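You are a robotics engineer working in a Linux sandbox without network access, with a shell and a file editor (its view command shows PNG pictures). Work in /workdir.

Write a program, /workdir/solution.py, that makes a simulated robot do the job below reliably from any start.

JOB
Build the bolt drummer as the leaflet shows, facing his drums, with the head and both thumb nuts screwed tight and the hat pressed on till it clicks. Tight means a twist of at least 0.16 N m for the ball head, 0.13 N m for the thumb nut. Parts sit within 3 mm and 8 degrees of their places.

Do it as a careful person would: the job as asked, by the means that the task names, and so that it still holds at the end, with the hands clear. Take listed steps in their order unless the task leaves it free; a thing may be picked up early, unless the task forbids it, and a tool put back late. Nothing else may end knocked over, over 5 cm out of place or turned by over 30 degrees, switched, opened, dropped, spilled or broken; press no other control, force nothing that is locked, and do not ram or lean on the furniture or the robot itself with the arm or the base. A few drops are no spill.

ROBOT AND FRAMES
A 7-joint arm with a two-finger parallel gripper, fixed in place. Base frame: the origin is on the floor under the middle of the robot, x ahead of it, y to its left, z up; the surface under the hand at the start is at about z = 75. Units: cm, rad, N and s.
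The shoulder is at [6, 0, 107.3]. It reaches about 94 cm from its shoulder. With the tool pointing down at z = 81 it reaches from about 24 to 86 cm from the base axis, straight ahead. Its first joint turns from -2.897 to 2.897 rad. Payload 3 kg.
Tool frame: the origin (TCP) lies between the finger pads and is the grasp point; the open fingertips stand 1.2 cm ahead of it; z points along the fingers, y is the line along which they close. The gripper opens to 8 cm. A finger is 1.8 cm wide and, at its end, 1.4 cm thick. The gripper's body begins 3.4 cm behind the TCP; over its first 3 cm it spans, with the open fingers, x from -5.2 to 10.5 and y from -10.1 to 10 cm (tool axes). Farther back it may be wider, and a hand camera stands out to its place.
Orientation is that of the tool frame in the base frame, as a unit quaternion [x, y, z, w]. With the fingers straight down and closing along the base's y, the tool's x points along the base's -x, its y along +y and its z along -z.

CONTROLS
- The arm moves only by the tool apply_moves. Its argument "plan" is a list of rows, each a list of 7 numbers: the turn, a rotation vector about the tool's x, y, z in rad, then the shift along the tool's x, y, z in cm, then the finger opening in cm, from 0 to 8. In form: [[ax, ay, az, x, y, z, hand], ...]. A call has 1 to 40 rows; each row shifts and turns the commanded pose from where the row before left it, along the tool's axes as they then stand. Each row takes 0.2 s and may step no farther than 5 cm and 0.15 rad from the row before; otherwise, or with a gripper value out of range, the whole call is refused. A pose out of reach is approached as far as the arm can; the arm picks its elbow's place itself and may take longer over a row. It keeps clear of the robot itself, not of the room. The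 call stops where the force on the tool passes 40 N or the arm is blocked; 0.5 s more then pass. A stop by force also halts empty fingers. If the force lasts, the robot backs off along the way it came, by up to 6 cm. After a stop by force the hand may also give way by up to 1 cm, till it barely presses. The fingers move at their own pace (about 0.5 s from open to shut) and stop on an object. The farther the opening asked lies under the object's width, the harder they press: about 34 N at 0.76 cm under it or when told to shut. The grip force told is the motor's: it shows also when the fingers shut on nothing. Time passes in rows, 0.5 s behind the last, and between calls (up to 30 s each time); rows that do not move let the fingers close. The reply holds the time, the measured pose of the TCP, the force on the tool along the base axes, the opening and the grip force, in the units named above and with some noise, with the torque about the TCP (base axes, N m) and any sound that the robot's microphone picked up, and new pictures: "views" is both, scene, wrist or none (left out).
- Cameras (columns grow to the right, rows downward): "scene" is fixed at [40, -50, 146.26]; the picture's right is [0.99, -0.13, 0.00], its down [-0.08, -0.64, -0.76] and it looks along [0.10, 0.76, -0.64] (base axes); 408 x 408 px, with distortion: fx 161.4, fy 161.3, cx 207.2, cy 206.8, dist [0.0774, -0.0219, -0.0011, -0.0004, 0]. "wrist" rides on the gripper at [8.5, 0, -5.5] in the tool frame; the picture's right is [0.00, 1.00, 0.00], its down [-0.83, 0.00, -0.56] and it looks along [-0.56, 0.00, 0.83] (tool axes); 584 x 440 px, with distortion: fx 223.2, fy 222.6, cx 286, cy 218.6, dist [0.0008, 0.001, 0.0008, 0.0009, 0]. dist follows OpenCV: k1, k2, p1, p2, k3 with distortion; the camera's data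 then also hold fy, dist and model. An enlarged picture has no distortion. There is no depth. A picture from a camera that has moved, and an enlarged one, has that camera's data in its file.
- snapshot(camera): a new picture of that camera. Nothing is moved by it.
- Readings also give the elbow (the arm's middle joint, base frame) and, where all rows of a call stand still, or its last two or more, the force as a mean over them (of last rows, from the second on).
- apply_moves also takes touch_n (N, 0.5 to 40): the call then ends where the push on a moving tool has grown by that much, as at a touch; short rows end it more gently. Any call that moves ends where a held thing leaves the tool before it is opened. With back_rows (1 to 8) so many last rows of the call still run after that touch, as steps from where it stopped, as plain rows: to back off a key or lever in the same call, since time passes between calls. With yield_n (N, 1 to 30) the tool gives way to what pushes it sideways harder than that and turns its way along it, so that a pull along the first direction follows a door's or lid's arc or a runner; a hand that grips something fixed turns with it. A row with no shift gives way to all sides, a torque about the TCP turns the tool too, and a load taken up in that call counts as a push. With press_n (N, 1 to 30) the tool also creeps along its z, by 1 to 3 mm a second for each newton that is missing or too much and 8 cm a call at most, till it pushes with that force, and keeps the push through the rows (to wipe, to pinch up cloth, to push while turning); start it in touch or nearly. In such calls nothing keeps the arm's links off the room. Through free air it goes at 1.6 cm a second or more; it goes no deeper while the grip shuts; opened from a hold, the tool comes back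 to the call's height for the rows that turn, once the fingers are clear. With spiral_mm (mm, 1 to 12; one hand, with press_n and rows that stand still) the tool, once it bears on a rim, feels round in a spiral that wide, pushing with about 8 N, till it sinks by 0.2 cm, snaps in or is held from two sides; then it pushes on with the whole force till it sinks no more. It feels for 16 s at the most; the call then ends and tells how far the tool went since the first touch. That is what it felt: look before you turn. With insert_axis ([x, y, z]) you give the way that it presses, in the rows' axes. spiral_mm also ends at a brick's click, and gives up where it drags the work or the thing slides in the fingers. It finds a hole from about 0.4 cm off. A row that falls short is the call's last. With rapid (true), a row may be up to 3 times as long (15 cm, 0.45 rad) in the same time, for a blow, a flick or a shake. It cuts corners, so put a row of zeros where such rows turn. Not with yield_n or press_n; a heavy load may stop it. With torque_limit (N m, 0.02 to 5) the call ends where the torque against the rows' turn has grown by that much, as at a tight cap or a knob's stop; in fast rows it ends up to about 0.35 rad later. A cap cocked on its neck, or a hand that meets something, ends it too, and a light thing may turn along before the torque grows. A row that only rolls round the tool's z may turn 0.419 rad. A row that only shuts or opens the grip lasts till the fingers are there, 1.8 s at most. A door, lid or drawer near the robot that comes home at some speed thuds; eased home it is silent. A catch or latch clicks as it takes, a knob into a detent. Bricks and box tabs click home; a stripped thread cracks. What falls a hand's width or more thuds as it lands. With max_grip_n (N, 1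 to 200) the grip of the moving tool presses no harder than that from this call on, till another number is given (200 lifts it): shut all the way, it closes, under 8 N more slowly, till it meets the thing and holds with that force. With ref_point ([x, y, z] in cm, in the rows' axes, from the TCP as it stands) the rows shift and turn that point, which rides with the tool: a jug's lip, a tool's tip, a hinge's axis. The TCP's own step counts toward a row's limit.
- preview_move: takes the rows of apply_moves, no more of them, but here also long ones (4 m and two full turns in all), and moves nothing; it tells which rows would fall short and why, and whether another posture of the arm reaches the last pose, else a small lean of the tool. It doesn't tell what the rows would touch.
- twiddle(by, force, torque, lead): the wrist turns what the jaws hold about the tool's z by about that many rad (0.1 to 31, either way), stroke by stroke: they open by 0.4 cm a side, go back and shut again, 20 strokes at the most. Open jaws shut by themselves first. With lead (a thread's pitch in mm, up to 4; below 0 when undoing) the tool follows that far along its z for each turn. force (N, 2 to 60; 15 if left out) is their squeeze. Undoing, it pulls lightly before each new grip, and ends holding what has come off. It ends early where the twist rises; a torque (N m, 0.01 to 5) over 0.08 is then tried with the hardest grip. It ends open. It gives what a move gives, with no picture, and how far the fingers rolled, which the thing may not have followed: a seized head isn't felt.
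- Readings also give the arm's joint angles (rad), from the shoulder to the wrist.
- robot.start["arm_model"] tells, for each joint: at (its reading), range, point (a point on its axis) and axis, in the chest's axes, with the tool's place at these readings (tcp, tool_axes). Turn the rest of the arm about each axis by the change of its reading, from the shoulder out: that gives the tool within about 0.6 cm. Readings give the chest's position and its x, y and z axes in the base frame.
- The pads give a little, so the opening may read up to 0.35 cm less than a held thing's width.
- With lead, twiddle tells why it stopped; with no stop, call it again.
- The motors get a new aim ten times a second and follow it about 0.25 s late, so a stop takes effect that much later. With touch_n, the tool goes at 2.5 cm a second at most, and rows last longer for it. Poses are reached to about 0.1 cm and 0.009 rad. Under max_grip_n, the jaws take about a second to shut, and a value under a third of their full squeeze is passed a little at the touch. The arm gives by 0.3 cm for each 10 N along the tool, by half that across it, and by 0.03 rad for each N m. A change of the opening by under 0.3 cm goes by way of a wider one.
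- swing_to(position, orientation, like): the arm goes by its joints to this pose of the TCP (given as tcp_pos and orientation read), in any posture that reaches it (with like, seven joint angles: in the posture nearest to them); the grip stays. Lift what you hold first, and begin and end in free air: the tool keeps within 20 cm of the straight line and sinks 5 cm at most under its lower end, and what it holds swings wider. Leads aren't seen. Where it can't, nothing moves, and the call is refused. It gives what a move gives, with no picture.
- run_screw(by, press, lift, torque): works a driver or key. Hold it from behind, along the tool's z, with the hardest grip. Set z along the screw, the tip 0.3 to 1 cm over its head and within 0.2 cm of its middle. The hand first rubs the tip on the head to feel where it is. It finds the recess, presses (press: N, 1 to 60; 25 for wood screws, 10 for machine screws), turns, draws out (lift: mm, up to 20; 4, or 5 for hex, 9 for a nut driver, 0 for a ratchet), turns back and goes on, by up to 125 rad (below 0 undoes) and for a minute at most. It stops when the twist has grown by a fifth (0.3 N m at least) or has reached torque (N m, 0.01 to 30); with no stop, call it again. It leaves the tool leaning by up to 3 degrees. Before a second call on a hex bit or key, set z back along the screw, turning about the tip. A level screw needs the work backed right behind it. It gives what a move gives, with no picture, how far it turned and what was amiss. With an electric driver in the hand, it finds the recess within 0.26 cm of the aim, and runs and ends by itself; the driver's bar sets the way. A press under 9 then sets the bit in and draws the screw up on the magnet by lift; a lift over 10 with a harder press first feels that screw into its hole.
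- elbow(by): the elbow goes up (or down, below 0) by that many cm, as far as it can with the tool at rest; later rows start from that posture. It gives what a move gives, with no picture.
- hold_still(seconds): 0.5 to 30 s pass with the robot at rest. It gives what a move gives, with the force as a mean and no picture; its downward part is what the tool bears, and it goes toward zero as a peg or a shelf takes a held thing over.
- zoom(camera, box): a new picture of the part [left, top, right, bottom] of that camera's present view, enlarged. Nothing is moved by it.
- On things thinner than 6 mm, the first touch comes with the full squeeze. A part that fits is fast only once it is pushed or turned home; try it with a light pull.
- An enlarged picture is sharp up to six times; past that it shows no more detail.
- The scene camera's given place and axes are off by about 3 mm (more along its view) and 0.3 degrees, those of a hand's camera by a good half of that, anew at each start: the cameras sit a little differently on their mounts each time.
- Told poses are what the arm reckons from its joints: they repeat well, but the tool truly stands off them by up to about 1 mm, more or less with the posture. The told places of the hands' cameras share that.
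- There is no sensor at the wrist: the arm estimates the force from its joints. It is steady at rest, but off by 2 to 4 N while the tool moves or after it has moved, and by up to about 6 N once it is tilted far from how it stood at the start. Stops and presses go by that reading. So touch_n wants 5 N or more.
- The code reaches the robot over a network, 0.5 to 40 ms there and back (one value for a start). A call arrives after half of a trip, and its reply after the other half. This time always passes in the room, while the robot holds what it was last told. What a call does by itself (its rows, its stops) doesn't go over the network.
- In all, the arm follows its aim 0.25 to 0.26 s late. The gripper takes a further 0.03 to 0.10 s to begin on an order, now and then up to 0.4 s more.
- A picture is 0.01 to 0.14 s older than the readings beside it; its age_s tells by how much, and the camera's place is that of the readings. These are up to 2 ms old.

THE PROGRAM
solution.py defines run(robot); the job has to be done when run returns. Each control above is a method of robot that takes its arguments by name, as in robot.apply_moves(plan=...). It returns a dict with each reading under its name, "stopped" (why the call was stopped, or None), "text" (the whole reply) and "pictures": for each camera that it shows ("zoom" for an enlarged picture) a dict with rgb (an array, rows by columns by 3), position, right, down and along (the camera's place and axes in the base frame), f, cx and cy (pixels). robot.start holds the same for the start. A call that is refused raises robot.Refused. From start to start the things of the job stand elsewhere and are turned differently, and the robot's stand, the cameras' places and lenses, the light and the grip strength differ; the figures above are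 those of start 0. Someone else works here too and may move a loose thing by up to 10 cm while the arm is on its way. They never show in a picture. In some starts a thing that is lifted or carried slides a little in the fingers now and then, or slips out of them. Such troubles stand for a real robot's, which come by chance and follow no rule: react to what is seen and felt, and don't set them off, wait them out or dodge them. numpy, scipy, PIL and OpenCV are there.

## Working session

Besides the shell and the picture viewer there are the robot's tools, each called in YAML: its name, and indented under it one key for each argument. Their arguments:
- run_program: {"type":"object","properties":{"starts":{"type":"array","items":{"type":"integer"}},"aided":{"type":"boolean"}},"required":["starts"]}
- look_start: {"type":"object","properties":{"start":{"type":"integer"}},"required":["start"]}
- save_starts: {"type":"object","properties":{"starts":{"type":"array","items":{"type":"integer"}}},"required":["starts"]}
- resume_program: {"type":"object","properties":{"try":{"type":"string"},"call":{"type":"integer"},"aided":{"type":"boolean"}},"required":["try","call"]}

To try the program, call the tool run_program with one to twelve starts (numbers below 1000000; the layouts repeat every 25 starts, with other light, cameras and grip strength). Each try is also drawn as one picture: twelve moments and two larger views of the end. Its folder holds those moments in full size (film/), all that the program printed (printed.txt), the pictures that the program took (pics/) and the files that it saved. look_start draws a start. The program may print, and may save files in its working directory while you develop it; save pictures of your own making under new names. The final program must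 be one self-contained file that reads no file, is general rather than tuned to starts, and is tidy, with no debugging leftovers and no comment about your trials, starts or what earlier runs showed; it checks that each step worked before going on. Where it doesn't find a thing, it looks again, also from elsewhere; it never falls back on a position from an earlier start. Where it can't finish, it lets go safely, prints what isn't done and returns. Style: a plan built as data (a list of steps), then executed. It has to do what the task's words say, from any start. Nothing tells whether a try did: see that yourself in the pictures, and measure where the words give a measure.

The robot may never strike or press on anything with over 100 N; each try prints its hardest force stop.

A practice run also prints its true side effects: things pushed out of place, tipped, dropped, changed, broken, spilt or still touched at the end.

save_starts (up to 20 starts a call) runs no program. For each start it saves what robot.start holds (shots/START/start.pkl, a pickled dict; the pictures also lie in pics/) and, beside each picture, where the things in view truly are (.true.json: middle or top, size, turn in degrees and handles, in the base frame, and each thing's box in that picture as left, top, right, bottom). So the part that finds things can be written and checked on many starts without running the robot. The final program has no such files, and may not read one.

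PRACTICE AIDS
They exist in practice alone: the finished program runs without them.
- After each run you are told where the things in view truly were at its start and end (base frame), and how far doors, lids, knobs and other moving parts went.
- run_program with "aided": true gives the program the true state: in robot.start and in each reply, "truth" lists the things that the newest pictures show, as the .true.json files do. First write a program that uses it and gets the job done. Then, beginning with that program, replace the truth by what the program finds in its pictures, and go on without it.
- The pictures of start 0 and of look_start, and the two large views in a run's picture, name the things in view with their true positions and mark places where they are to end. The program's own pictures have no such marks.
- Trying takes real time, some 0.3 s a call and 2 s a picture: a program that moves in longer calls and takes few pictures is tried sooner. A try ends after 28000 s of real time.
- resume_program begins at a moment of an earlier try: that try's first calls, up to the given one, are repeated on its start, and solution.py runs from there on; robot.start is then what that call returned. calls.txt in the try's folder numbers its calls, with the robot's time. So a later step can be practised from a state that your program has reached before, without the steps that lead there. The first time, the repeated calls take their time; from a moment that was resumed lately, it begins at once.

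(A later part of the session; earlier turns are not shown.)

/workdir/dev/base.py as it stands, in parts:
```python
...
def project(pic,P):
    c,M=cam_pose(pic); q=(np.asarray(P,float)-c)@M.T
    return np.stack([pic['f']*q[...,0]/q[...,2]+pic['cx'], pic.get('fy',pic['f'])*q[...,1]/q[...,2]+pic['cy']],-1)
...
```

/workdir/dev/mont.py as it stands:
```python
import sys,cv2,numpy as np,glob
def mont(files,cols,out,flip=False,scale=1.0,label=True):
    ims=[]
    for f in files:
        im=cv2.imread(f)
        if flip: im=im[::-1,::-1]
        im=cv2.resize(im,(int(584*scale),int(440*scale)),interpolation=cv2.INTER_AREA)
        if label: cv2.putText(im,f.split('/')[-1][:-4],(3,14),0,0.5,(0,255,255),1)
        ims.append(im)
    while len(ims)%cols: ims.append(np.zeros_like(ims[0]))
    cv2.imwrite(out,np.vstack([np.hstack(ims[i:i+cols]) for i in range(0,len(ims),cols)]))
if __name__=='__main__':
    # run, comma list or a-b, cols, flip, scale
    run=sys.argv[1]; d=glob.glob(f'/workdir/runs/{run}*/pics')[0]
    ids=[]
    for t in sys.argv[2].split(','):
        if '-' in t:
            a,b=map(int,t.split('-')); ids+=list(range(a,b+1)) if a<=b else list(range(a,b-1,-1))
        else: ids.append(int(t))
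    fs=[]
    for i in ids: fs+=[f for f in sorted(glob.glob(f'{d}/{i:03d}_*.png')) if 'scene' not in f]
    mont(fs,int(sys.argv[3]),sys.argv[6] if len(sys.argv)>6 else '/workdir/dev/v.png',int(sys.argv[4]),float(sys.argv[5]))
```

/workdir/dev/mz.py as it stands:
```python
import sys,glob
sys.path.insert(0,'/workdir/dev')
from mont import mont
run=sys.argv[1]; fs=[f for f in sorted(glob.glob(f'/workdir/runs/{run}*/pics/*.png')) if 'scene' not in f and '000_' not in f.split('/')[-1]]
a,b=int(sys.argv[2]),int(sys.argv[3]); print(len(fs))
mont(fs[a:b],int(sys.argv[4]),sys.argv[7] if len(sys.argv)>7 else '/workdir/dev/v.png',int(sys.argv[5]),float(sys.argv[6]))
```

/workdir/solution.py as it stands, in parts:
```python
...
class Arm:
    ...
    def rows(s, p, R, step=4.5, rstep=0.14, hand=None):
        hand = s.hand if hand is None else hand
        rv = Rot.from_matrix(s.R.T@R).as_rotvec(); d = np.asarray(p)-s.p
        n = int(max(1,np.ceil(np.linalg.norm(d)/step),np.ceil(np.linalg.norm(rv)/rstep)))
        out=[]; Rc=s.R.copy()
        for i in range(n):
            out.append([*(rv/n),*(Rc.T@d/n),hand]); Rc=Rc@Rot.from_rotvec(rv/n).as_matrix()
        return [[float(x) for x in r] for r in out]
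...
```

View /workdir/dev/v.png

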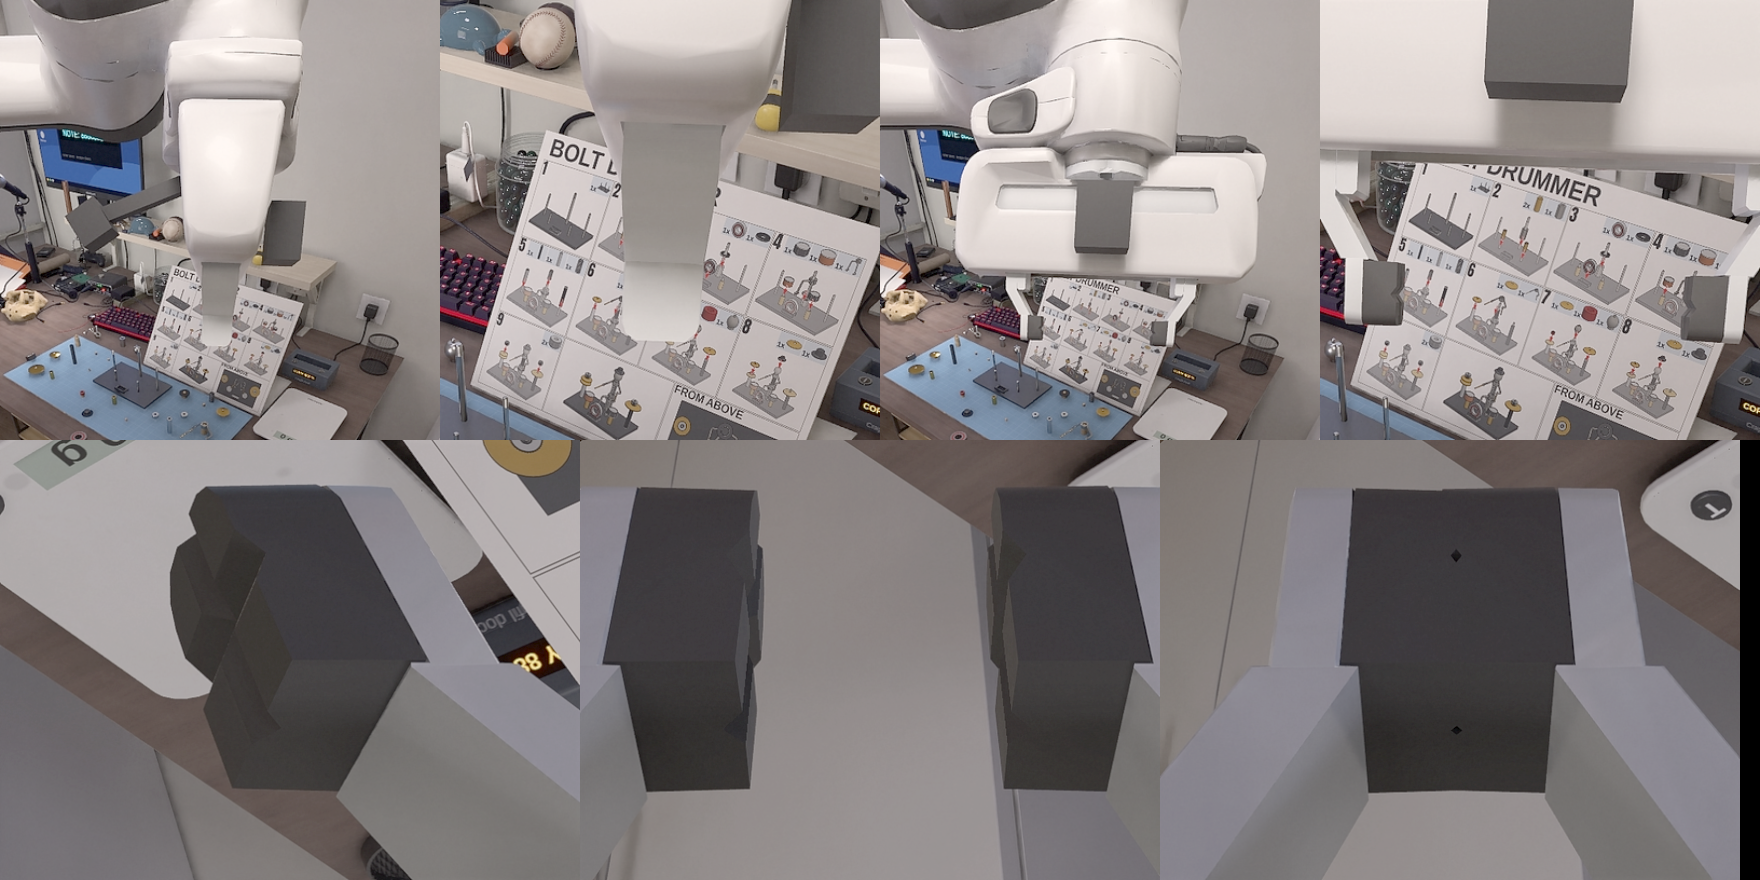

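```bash
cd /workdir; cat > dev/io_.py <<'EOF'
import json,cv2,glob,numpy as np,sys
sys.path.insert(0,'/workdir/dev')
def load(f):
    if not f.endswith('.png'):
        run,i=f.split(':'); f=[g for g in sorted(glob.glob(f'/workdir/runs/{run}*/pics/{int(i):03d}_*.png'))][-1]
    p=json.load(open(f[:-4]+'.json')); p['rgb']=cv2.imread(f)[:,:,::-1].copy(); p['file']=f
    return p
EOF
python3 - <<'EOF'
import sys; sys.path.insert(0,'dev')
from io_ import *; from base import *
fs=sorted(glob.glob('runs/008_start0/pics/*zoom.png'))
out=[]
for f,P,q,ax in ((fs[0],[45.97,-24.47,131.56],[0.112,0.961,-0.25,-0.028],0),(fs[2],[45.99,-24.46,131.54],[0.76,0.599,-0.198,0.158],1)):
    p=load(f); R=Rot.from_quat(q).as_matrix(); S=2.2
    im=cv2.resize(p['rgb'][:,:,::-1],None,fx=S,fy=S,interpolation=cv2.INTER_CUBIC)
    for a in range(-12,13,2):
        for z in range(-22,3,2):
            t=np.zeros(3); t[ax]=a; t[2]=z
            x,y=(project(p,P+R@t)+.5)*S
            cv2.circle(im,(int(x),int(y)),2,(0,0,255) if a==0 or z==0 else ((255,0,0) if z%10==0 or a%10==0 else (0,200,0)),-1)
    out.append(im)
cv2.imwrite('dev/v.png',np.hstack(out))
EOF
```

```text
(no output)
```

View /workdir/dev/v.png

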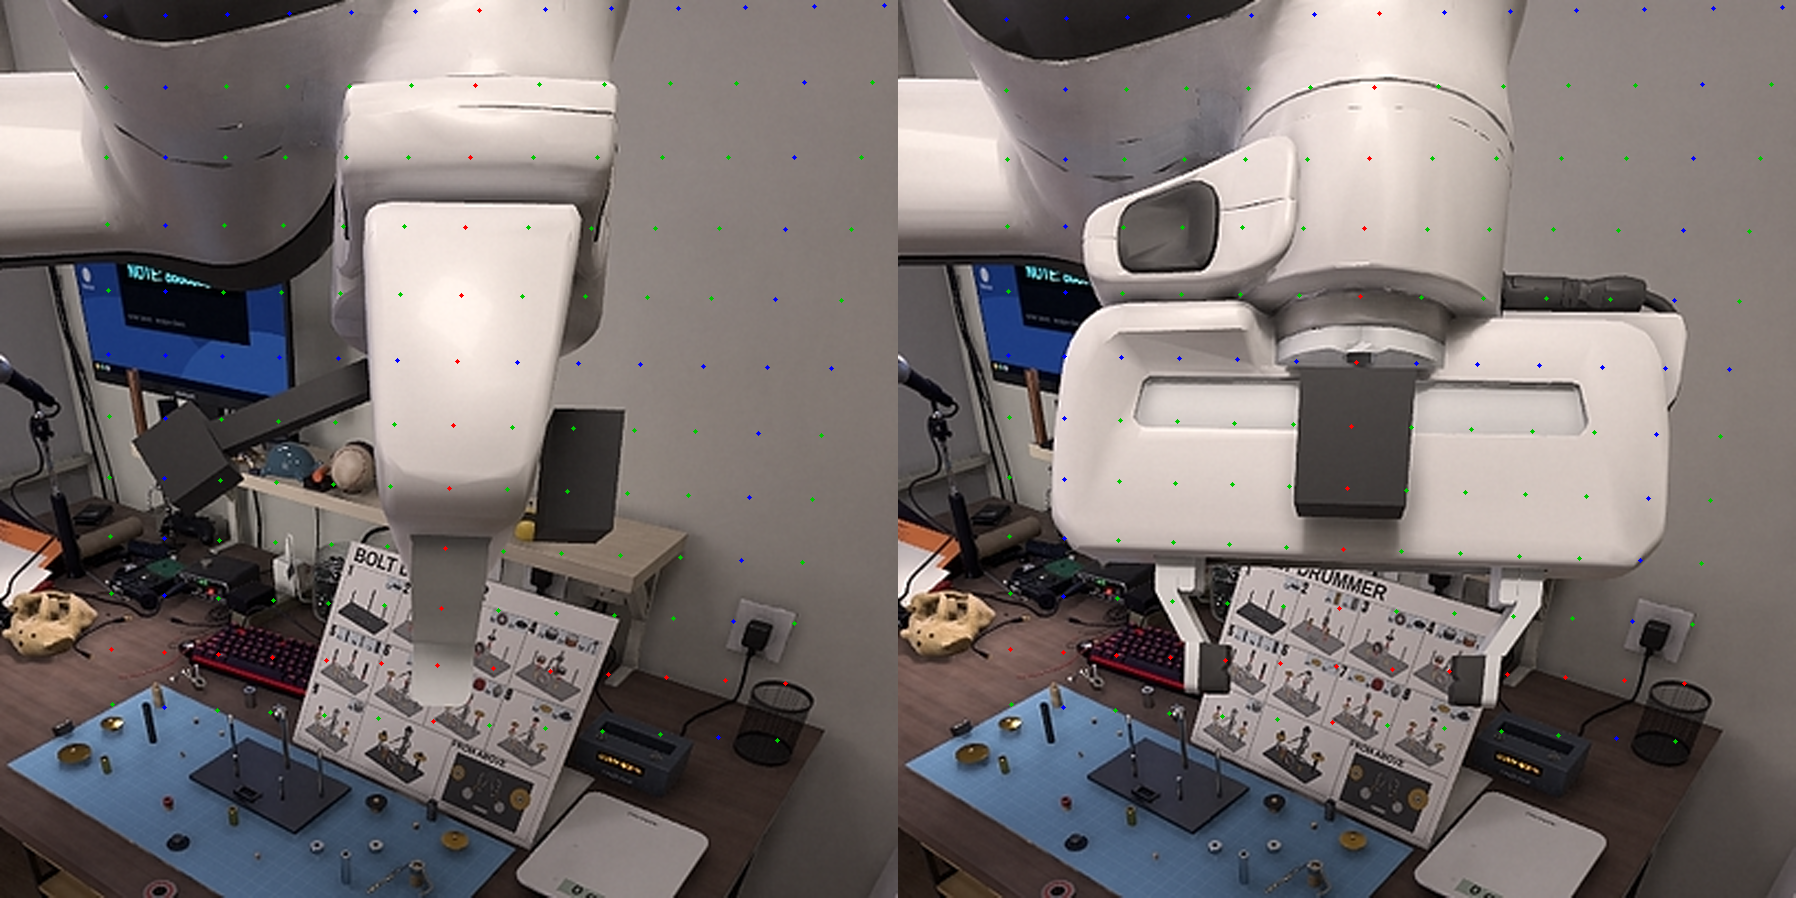

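```bash
cd /workdir
mkdir -p src; cat > src/a_head.py <<'EOF'
"""Builds the bolt drummer. Lengths are in cm, angles in rad, poses are 4 x 4 matrices."""
from dataclasses import dataclass, field
from functools import cached_property

import cv2
import numpy as np
from scipy.spatial import ConvexHull
from scipy.spatial.transform import Rotation

X, Y, Z = np.eye(3)
deg = np.radians


# ---------------------------------------------------------------- poses

def shift(x=0.0, y=0.0, z=0.0):
    pose = np.eye(4)
    pose[:3, 3] = x, y, z
    return pose


def turn(vector):
    """The pose that turns by a rotation vector."""
    pose = np.eye(4)
    pose[:3, :3] = cv2.Rodrigues(np.asarray(vector, float))[0]
    return pose


def frame(x, y, z, origin):
    pose = np.eye(4)
    pose[:3] = np.stack([x, y, z, origin], 1)
    return pose


def inverse(pose):
    return frame(*pose[:3, :3], -pose[:3, 3] @ pose[:3, :3])


def carry(pose, points):
    return np.asarray(points, float) @ pose[:3, :3].T + pose[:3, 3]


def placed(pose, origin):
    """The same orientation at another place."""
    return frame(*pose[:3, :3].T, origin)


def turn_between(a, b):
    """The rotation vector from pose a to pose b, in a's axes."""
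    return Rotation.from_matrix(a[:3, :3].T @ b[:3, :3]).as_rotvec()


def length(v):
    return np.sqrt(np.sum(np.square(v), axis=-1))


def unit(v):
    return v / np.maximum(length(v), 1e-9)[..., None]


def angle(a, b):
    return float(np.arccos(np.clip(unit(a) @ unit(b), -1, 1)))


def wrap(a):
    return (a + np.pi) % (2 * np.pi) - np.pi


def aligning(a, b):
    """The shortest turn that takes direction a to direction b."""
    axis = np.cross(a, b)
    if length(axis) < 1e-6:
        axis = np.cross(a, X if abs(a[0]) < 0.9 else Y)
    return turn(unit(axis) * angle(a, b))


def downward(heading, origin, lean=0.0):
    """The tool pointing down, its camera looking toward heading; lean lifts the fingers that way."""
    return shift(*origin) @ turn(Z * heading) @ turn(Y * (np.pi - lean))


def corners(x, y, z):
    return np.array([(a, b, c) for a in x for b in y for c in z], float)
EOF
cat > dev/rob.py <<'EOF'

class Rob:
    def __init__(s, robot):
        s.r = robot; s.last = robot.start; s.hand = 8.0
        p = robot.start['pictures']['wrist']; s.lens = p
        s.mount = inverse(s.pose) @ frame(p['right'], p['down'], p['along'], p['position'])
    @property
    def pose(s):
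        return frame(*Rotation.from_quat(s.last['orientation']).as_matrix().T, s.last['tcp_pos'])
    def go(s, T, step=4.8, rstep=0.145, hand=None, rest=0, **k):
        if hand is not None: s.hand = hand
        A = s.pose; rv = turn_between(A, T); d = T[:3,3]-A[:3,3]
        n = int(max(1, np.ceil(length(d)/step), np.ceil(length(rv)/rstep))); rows=[]
        for i in range(n):
            rows.append([*map(float, rv/n), *map(float, (A@turn(rv*i/n))[:3,:3].T@d/n), s.hand])
        rows += [[0.]*6+[s.hand]]*rest
        for i in range(0, len(rows), 40):
            s.last = s.r.apply_moves(plan=rows[i:i+40], **k)
            if s.last['stopped']: print('stopped', s.last['stopped']); break
        s.err = (s.pose[:3,3]-T[:3,3]).round(2), turn_between(T, s.pose).round(3)
        return s.last
    def zoom(s, pts, margin=1.0):
        q = carry(inverse(s.pose@s.mount), pts); L = s.lens
        uv = q[:,:2]/q[:,2:]*L['f']+[L['cx'],L['cy']]
        lo, hi = uv.min(0), uv.max(0); c=(lo+hi)/2
        half = np.maximum((hi-lo)/2*margin,[48.7,36.7]); half=np.minimum(half,[292,220]); c=np.clip(c,half,[584,440]-half)
        r = s.r.zoom(camera='wrist', box=[*map(float,c-half), *map(float,c+half)])
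        return r['pictures']['zoom']
EOF
cat src/a_head.py dev/rob.py > solution.py; cat >> solution.py <<'EOF'
import pickle
HOME={'large cymbal':(-27,-7.5),'felt washer':(-7.5,-7),'tall sleeve':(-21.5,2.5),'wide washer':(15,10),'steel sleeve':(20.5,-3.5)}
def run(robot):
    a=Rob(robot); things=[]
    def note(r):
        for t in r.get('truth') or []:
            if not any(t['name']==o['name'] and t['centre']==o['centre'] for o in things): things.append(t)
    note(robot.start)
    hs=[t for t in things if t['name'] in HOME]; yaw=deg(hs[0]['yaw']); B=turn(Z*yaw)
    B[:2,3]=np.mean([np.array(t['centre'][:2])-(B[:2,:2]@HOME[t['name']]) for t in hs],0)
    h=yaw+np.pi/2; out=dict(B=B,fingers=[],survey=[],log=[],start=robot.start['pictures']['wrist'],mount=a.mount)
    for y in (-4.5,4.5):
        out['fingers'].append((a.zoom(carry(a.pose,[[0,y,-0.3]])),a.last['grip_width'],a.pose))
    a.go(placed(a.pose,a.pose[:3,3]*[1,1,0]+Z*106))
    us=np.linspace(-47,35,5); k=0
    for vc,vs,order in ((-17,(-22,2),range(5)),(-3,(-1,23),range(4,-1,-1))):
        for i in order:
            p=carry(B,[us[i],vc+8.5,101.5]); d=p[:2]-[6,0]; p[:2]=[6,0]+d*min(1,74/length(d))
            r=a.go(downward(h,p),views='wrist' if i in (1,3) else 'none',rest=1); note(r); out['log'].append((a.err,r['joint angles']))
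            for j in (i-1,i):
                if 0<=j<4: out['survey'].append((j,vc,a.zoom(carry(B,corners((us[j]-1.5,us[j+1]+1.5),vs,(76,))))))
    out['things']=things
    pickle.dump(out,open('survey.pkl','wb'))
EOF
```

```text
(no output)
```

run_program:
  starts: [1]
  aided: true

```text
start 1: the program ran to its end; ended at 19 s after 29 calls; force stops 0; side effects: none; picture: runs/009_start1/film.png
truly, at the start (base frame, cm): long nut middle [41.9, 57.1, 76.5], turned 117.0 degrees; leg nut middle [48.4, 46.1, 76.2], turned -41.0 degrees; coil spring middle [68.3, 14.1, 77.1], turned 100.0 degrees; arm nut middle [65.8, 3.5, 77.6], turned 123.0 degrees; steel sleeve middle [61.2, 8.1, 77.9], turned -45.0 degrees; small cymbal middle [29.3, 46.3, 76.9], turned -45.0 degrees; felt washer middle [38.9, 25.5, 76.8], turned -45.0 degrees; tall sleeve middle [35.7, 42.1, 78.9], turned -45.0 degrees; large cymbal middle [24.7, 38.9, 76.9], turned -45.0 degrees; brass sleeve middle [31.1, 17.9, 76.2], turned 49.0 degrees; brass sleeve middle [54.0, -5.4, 76.2], turned -165.0 degrees; copper drum middle [40.9, 18.6, 76.4], turned 76.0 degrees; six-sided drum middle [28.4, 28.1, 76.4], turned 0.0 degrees; ball bearing middle [35.6, 11.4, 77.0], turned -111.0 degrees; ball head middle [55.8, 44.3, 76.5], turned 19.0 degrees; steel hat middle [43.6, 10.5, 76.2], turned 50.0 degrees
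truly, at the end (base frame, cm): long nut middle [41.9, 57.1, 76.5], turned 117.0 degrees; leg nut middle [48.4, 46.1, 76.2], turned -41.0 degrees; arm nut middle [65.8, 3.5, 77.6], turned 123.0 degrees; small cymbal middle [29.3, 46.3, 76.9], turned -45.0 degrees; tall sleeve middle [35.7, 42.1, 78.9], turned -45.0 degrees; large cymbal middle [24.7, 38.9, 76.9], turned -45.0 degrees; copper drum middle [40.9, 18.6, 76.4], turned 76.0 degrees; six-sided drum middle [28.4, 28.1, 76.4], turned 0.0 degrees; ball bearing middle [35.6, 11.4, 77.0], turned -111.0 degrees; ball head middle [55.8, 44.3, 76.5], turned 19.0 degrees; jack plug middle [22.5, 70.9, 75.5], turned -46.0 degrees; patch cable middle [21.5, 78.5, 75.3]; plush toy middle [14.4, 82.0, 77.1]; red wire middle [39.0, 68.9, 76.2]; left control key middle [42.4, 65.7, 77.5], slid to -0.0 (shut 0.0, open 0.4); small speaker middle [40.4, 70.3, 75.8], turned -59.0 degrees
truly, parts that move: left alt key slides from 0 (shut) to 4 (open) mm: -0 at the start, -0 to -0 on the way, -0 at the end; system key slides from 0 (shut) to 4 (open) mm: -0 at the start, -0 to -0 on the way, -0 at the end; left control key slides from 0 (shut) to 4 (open) mm: -0 at the start, -0 to -0 on the way, -0 at the end; space key slides from 0 (shut) to 4 (open) mm: -0 at the start, -0 to -0 on the way, -0 at the end
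```

```bash
cd /workdir; python3 -c "
import pickle
d=pickle.load(open('runs/009_start1/survey.pkl','rb'))
for l in d['log']: print(l)
for j,v,p in d['survey']: print(j,v,p['rgb'].shape,p['f'],end='; ')
print(len(d['things']))
"; python3 dev/mz.py 009 0 22 6 1 0.55
```

```text
((array([0.  , 0.01, 0.03]), array([-0.002, -0.001, -0.002])), [1.15, -0.005, 0.346, 2.227, 0.002, 0.916, 0.709])
((array([-0.05, -0.06,  0.02]), array([-0.004, -0.002, -0.   ])), [1.038, -0.314, 0.079, 2.564, 0.037, 0.89, 0.305])
((array([ 0.02, -0.06,  0.15]), array([ 0.004,  0.006, -0.   ])), [0.808, -0.374, -0.188, 2.608, -0.094, 0.908, -0.094])
((array([-0.13, -0.09,  0.02]), array([-0.   , -0.004,  0.006])), [0.644, -0.145, -0.454, 2.374, -0.08, 0.897, -0.536])
((array([ 0.03,  0.07, -0.02]), array([ 0.002,  0.001, -0.   ])), [0.473, 0.325, -0.616, 1.855, 0.216, 1.026, -1.018])
((array([-0.03,  0.04,  0.04]), array([-0.,  0., -0.])), [0.422, 0.644, -0.499, 1.36, 0.311, 1.216, -0.887])
((array([0.02, 0.02, 0.02]), array([-0.,  0., -0.])), [0.803, 0.248, -0.518, 1.934, 0.145, 0.997, -0.567])
((array([-0.04, -0.03,  0.08]), array([-0.,  0., -0.])), [1.012, 0.045, -0.354, 2.168, 0.019, 0.932, -0.14])
((array([ 0.02,  0.06, -0.05]), array([-0.,  0., -0.])), [1.18, 0.086, -0.145, 2.117, 0.014, 0.941, 0.239])
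((array([ 0.11, -0.03, -0.01]), array([-0.,  0., -0.])), [1.422, 0.319, -0.08, 1.789, 0.028, 1.033, 0.546])
0 -17 (443, 584, 3) 491.6; 0 -17 (443, 584, 3) 494.4; 1 -17 (443, 584, 3) 493.6; 1 -17 (443, 584, 3) 497.0; 2 -17 (443, 584, 3) 498.5; 2 -17 (443, 584, 3) 489.6; 3 -17 (443, 584, 3) 492.4; 3 -17 (443, 584, 3) 491.2; 3 -3 (443, 584, 3) 640.7; 2 -3 (443, 584, 3) 640.4; 3 -3 (443, 584, 3) 639.7; 1 -3 (443, 584, 3) 642.4; 2 -3 (443, 584, 3) 642.4; 0 -3 (443, 584, 3) 638.3; 1 -3 (443, 584, 3) 638.3; 0 -3 (443, 584, 3) 638.6; 29
22
```

View /workdir/dev/v.png

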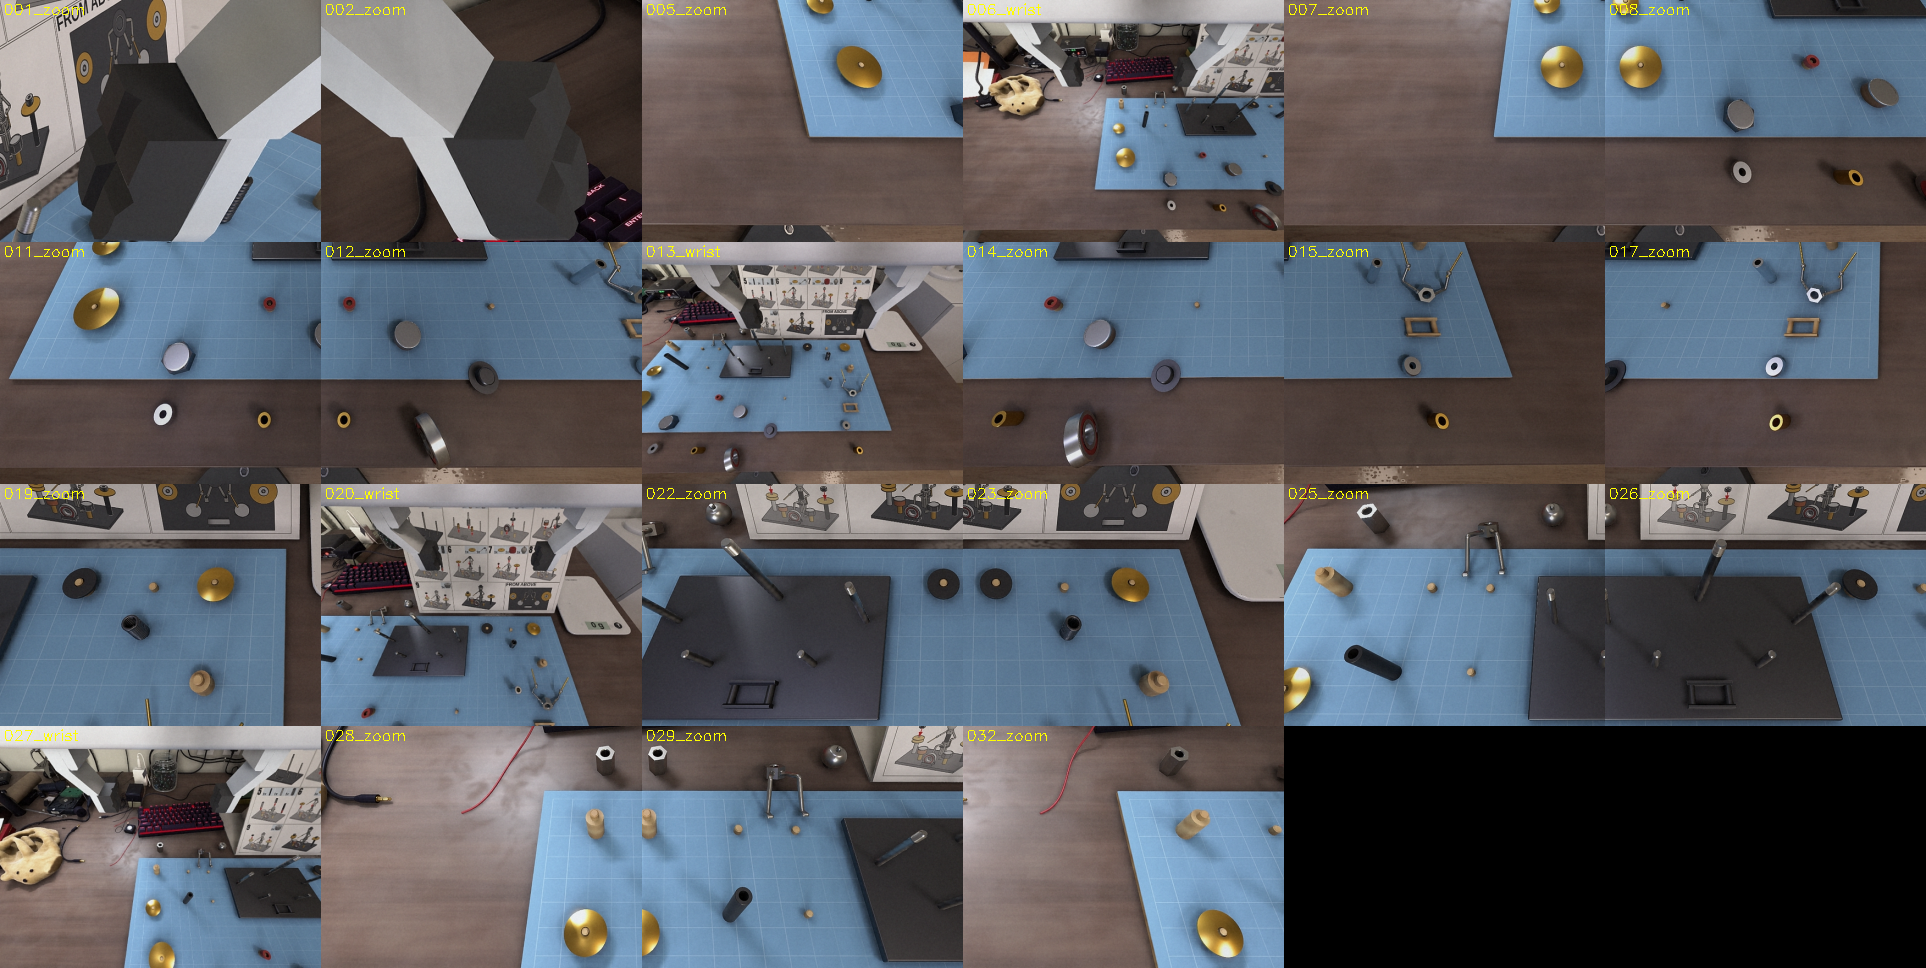

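```bash
cd /workdir; sed -i 's|half = np.maximum((hi-lo)/2\*margin,\[48.7,36.7\]); half=np.minimum(half,\[292,220\]);|half = np.clip(np.max((hi-lo)/2*margin/[292,220]),1/6,1)*np.array([292,220]);|' dev/rob.py
cat src/a_head.py dev/rob.py > solution.py; cat >> solution.py <<'EOF'
import pickle
HOME={'large cymbal':(-27,-7.5),'felt washer':(-7.5,-7),'tall sleeve':(-21.5,2.5),'wide washer':(15,10),'steel sleeve':(20.5,-3.5)}
def run(robot):
    a=Rob(robot); things=[]
    def note(r):
        for t in r.get('truth') or []:
            if not any(t['name']==o['name'] and t['centre']==o['centre'] for o in things): things.append(t)
    note(robot.start)
    hs=[t for t in things if t['name'] in HOME]; yaw=deg(hs[0]['yaw']); B=turn(Z*yaw)
    B[:2,3]=np.mean([np.array(t['centre'][:2])-(B[:2,:2]@HOME[t['name']]) for t in hs],0)
    h=yaw+np.pi/2; out=dict(B=B,fingers=[],survey=[],log=[],close=[],wrist=[],start=robot.start['pictures']['wrist'],mount=a.mount)
    a.go(placed(a.pose,a.pose[:3,3]*[1,1,0]+Z*106))
    us=np.linspace(-47,35,5); k=0
    def near(p,r):
        p=p.copy(); d=p[:2]-[6,0]; p[:2]=[6,0]+d*min(1,r/length(d)); return p
    for vc,vs,order in ((-17,(-22,1),range(5)),(-3,(-1,22),range(4,-1,-1))):
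        for i in order:
            r=a.go(downward(h,near(carry(B,[us[i],vc+8.5,101.5]),74)),views='wrist' if i==2 else 'none',rest=1); note(r); out['log'].append((a.err,r['joint angles']))
            if i==2: out['wrist'].append(r['pictures']['wrist'])
            if i==2 and vc<-10:
                for y in (-4.5,4.5): out['fingers'].append((a.zoom(carry(a.pose,[[0.3,y,-0.2]])),a.last['grip_width'],a.pose))
            for j in (i-1,i):
                if 0<=j<4: out['survey'].append((j,vc,a.zoom(carry(B,corners((us[j]-1,us[j+1]+1),vs,(76,))),0.93)))
    for t in list(things):
        if t['name'] in ('leg nut','arm nut') or (t['name'] in ('ball head','long nut','brass sleeve','copper drum','six-sided drum','coil spring','thumb nut','steel hat') and t['tilt']>5):
            s={'leg nut':3.3,'arm nut':4.3}.get(t['name'],2.2); P=np.array(t['centre'])
            for du,dv in ((-6,5),(6,-3)):
                p=near(P*[1,1,0]+B[:3,:3]@[du,dv,92],77); q=carry(inverse(B),p); q[1]=min(q[1],12)
                r=a.go(downward(h,carry(B,q)),rest=1)
                out['close'].append((t,a.zoom(P+corners((-s,s),(-s,s),(0,)),0.85)))
    out['things']=things
    pickle.dump(out,open('survey.pkl','wb'))
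EOF
```

```text
(no output)
```

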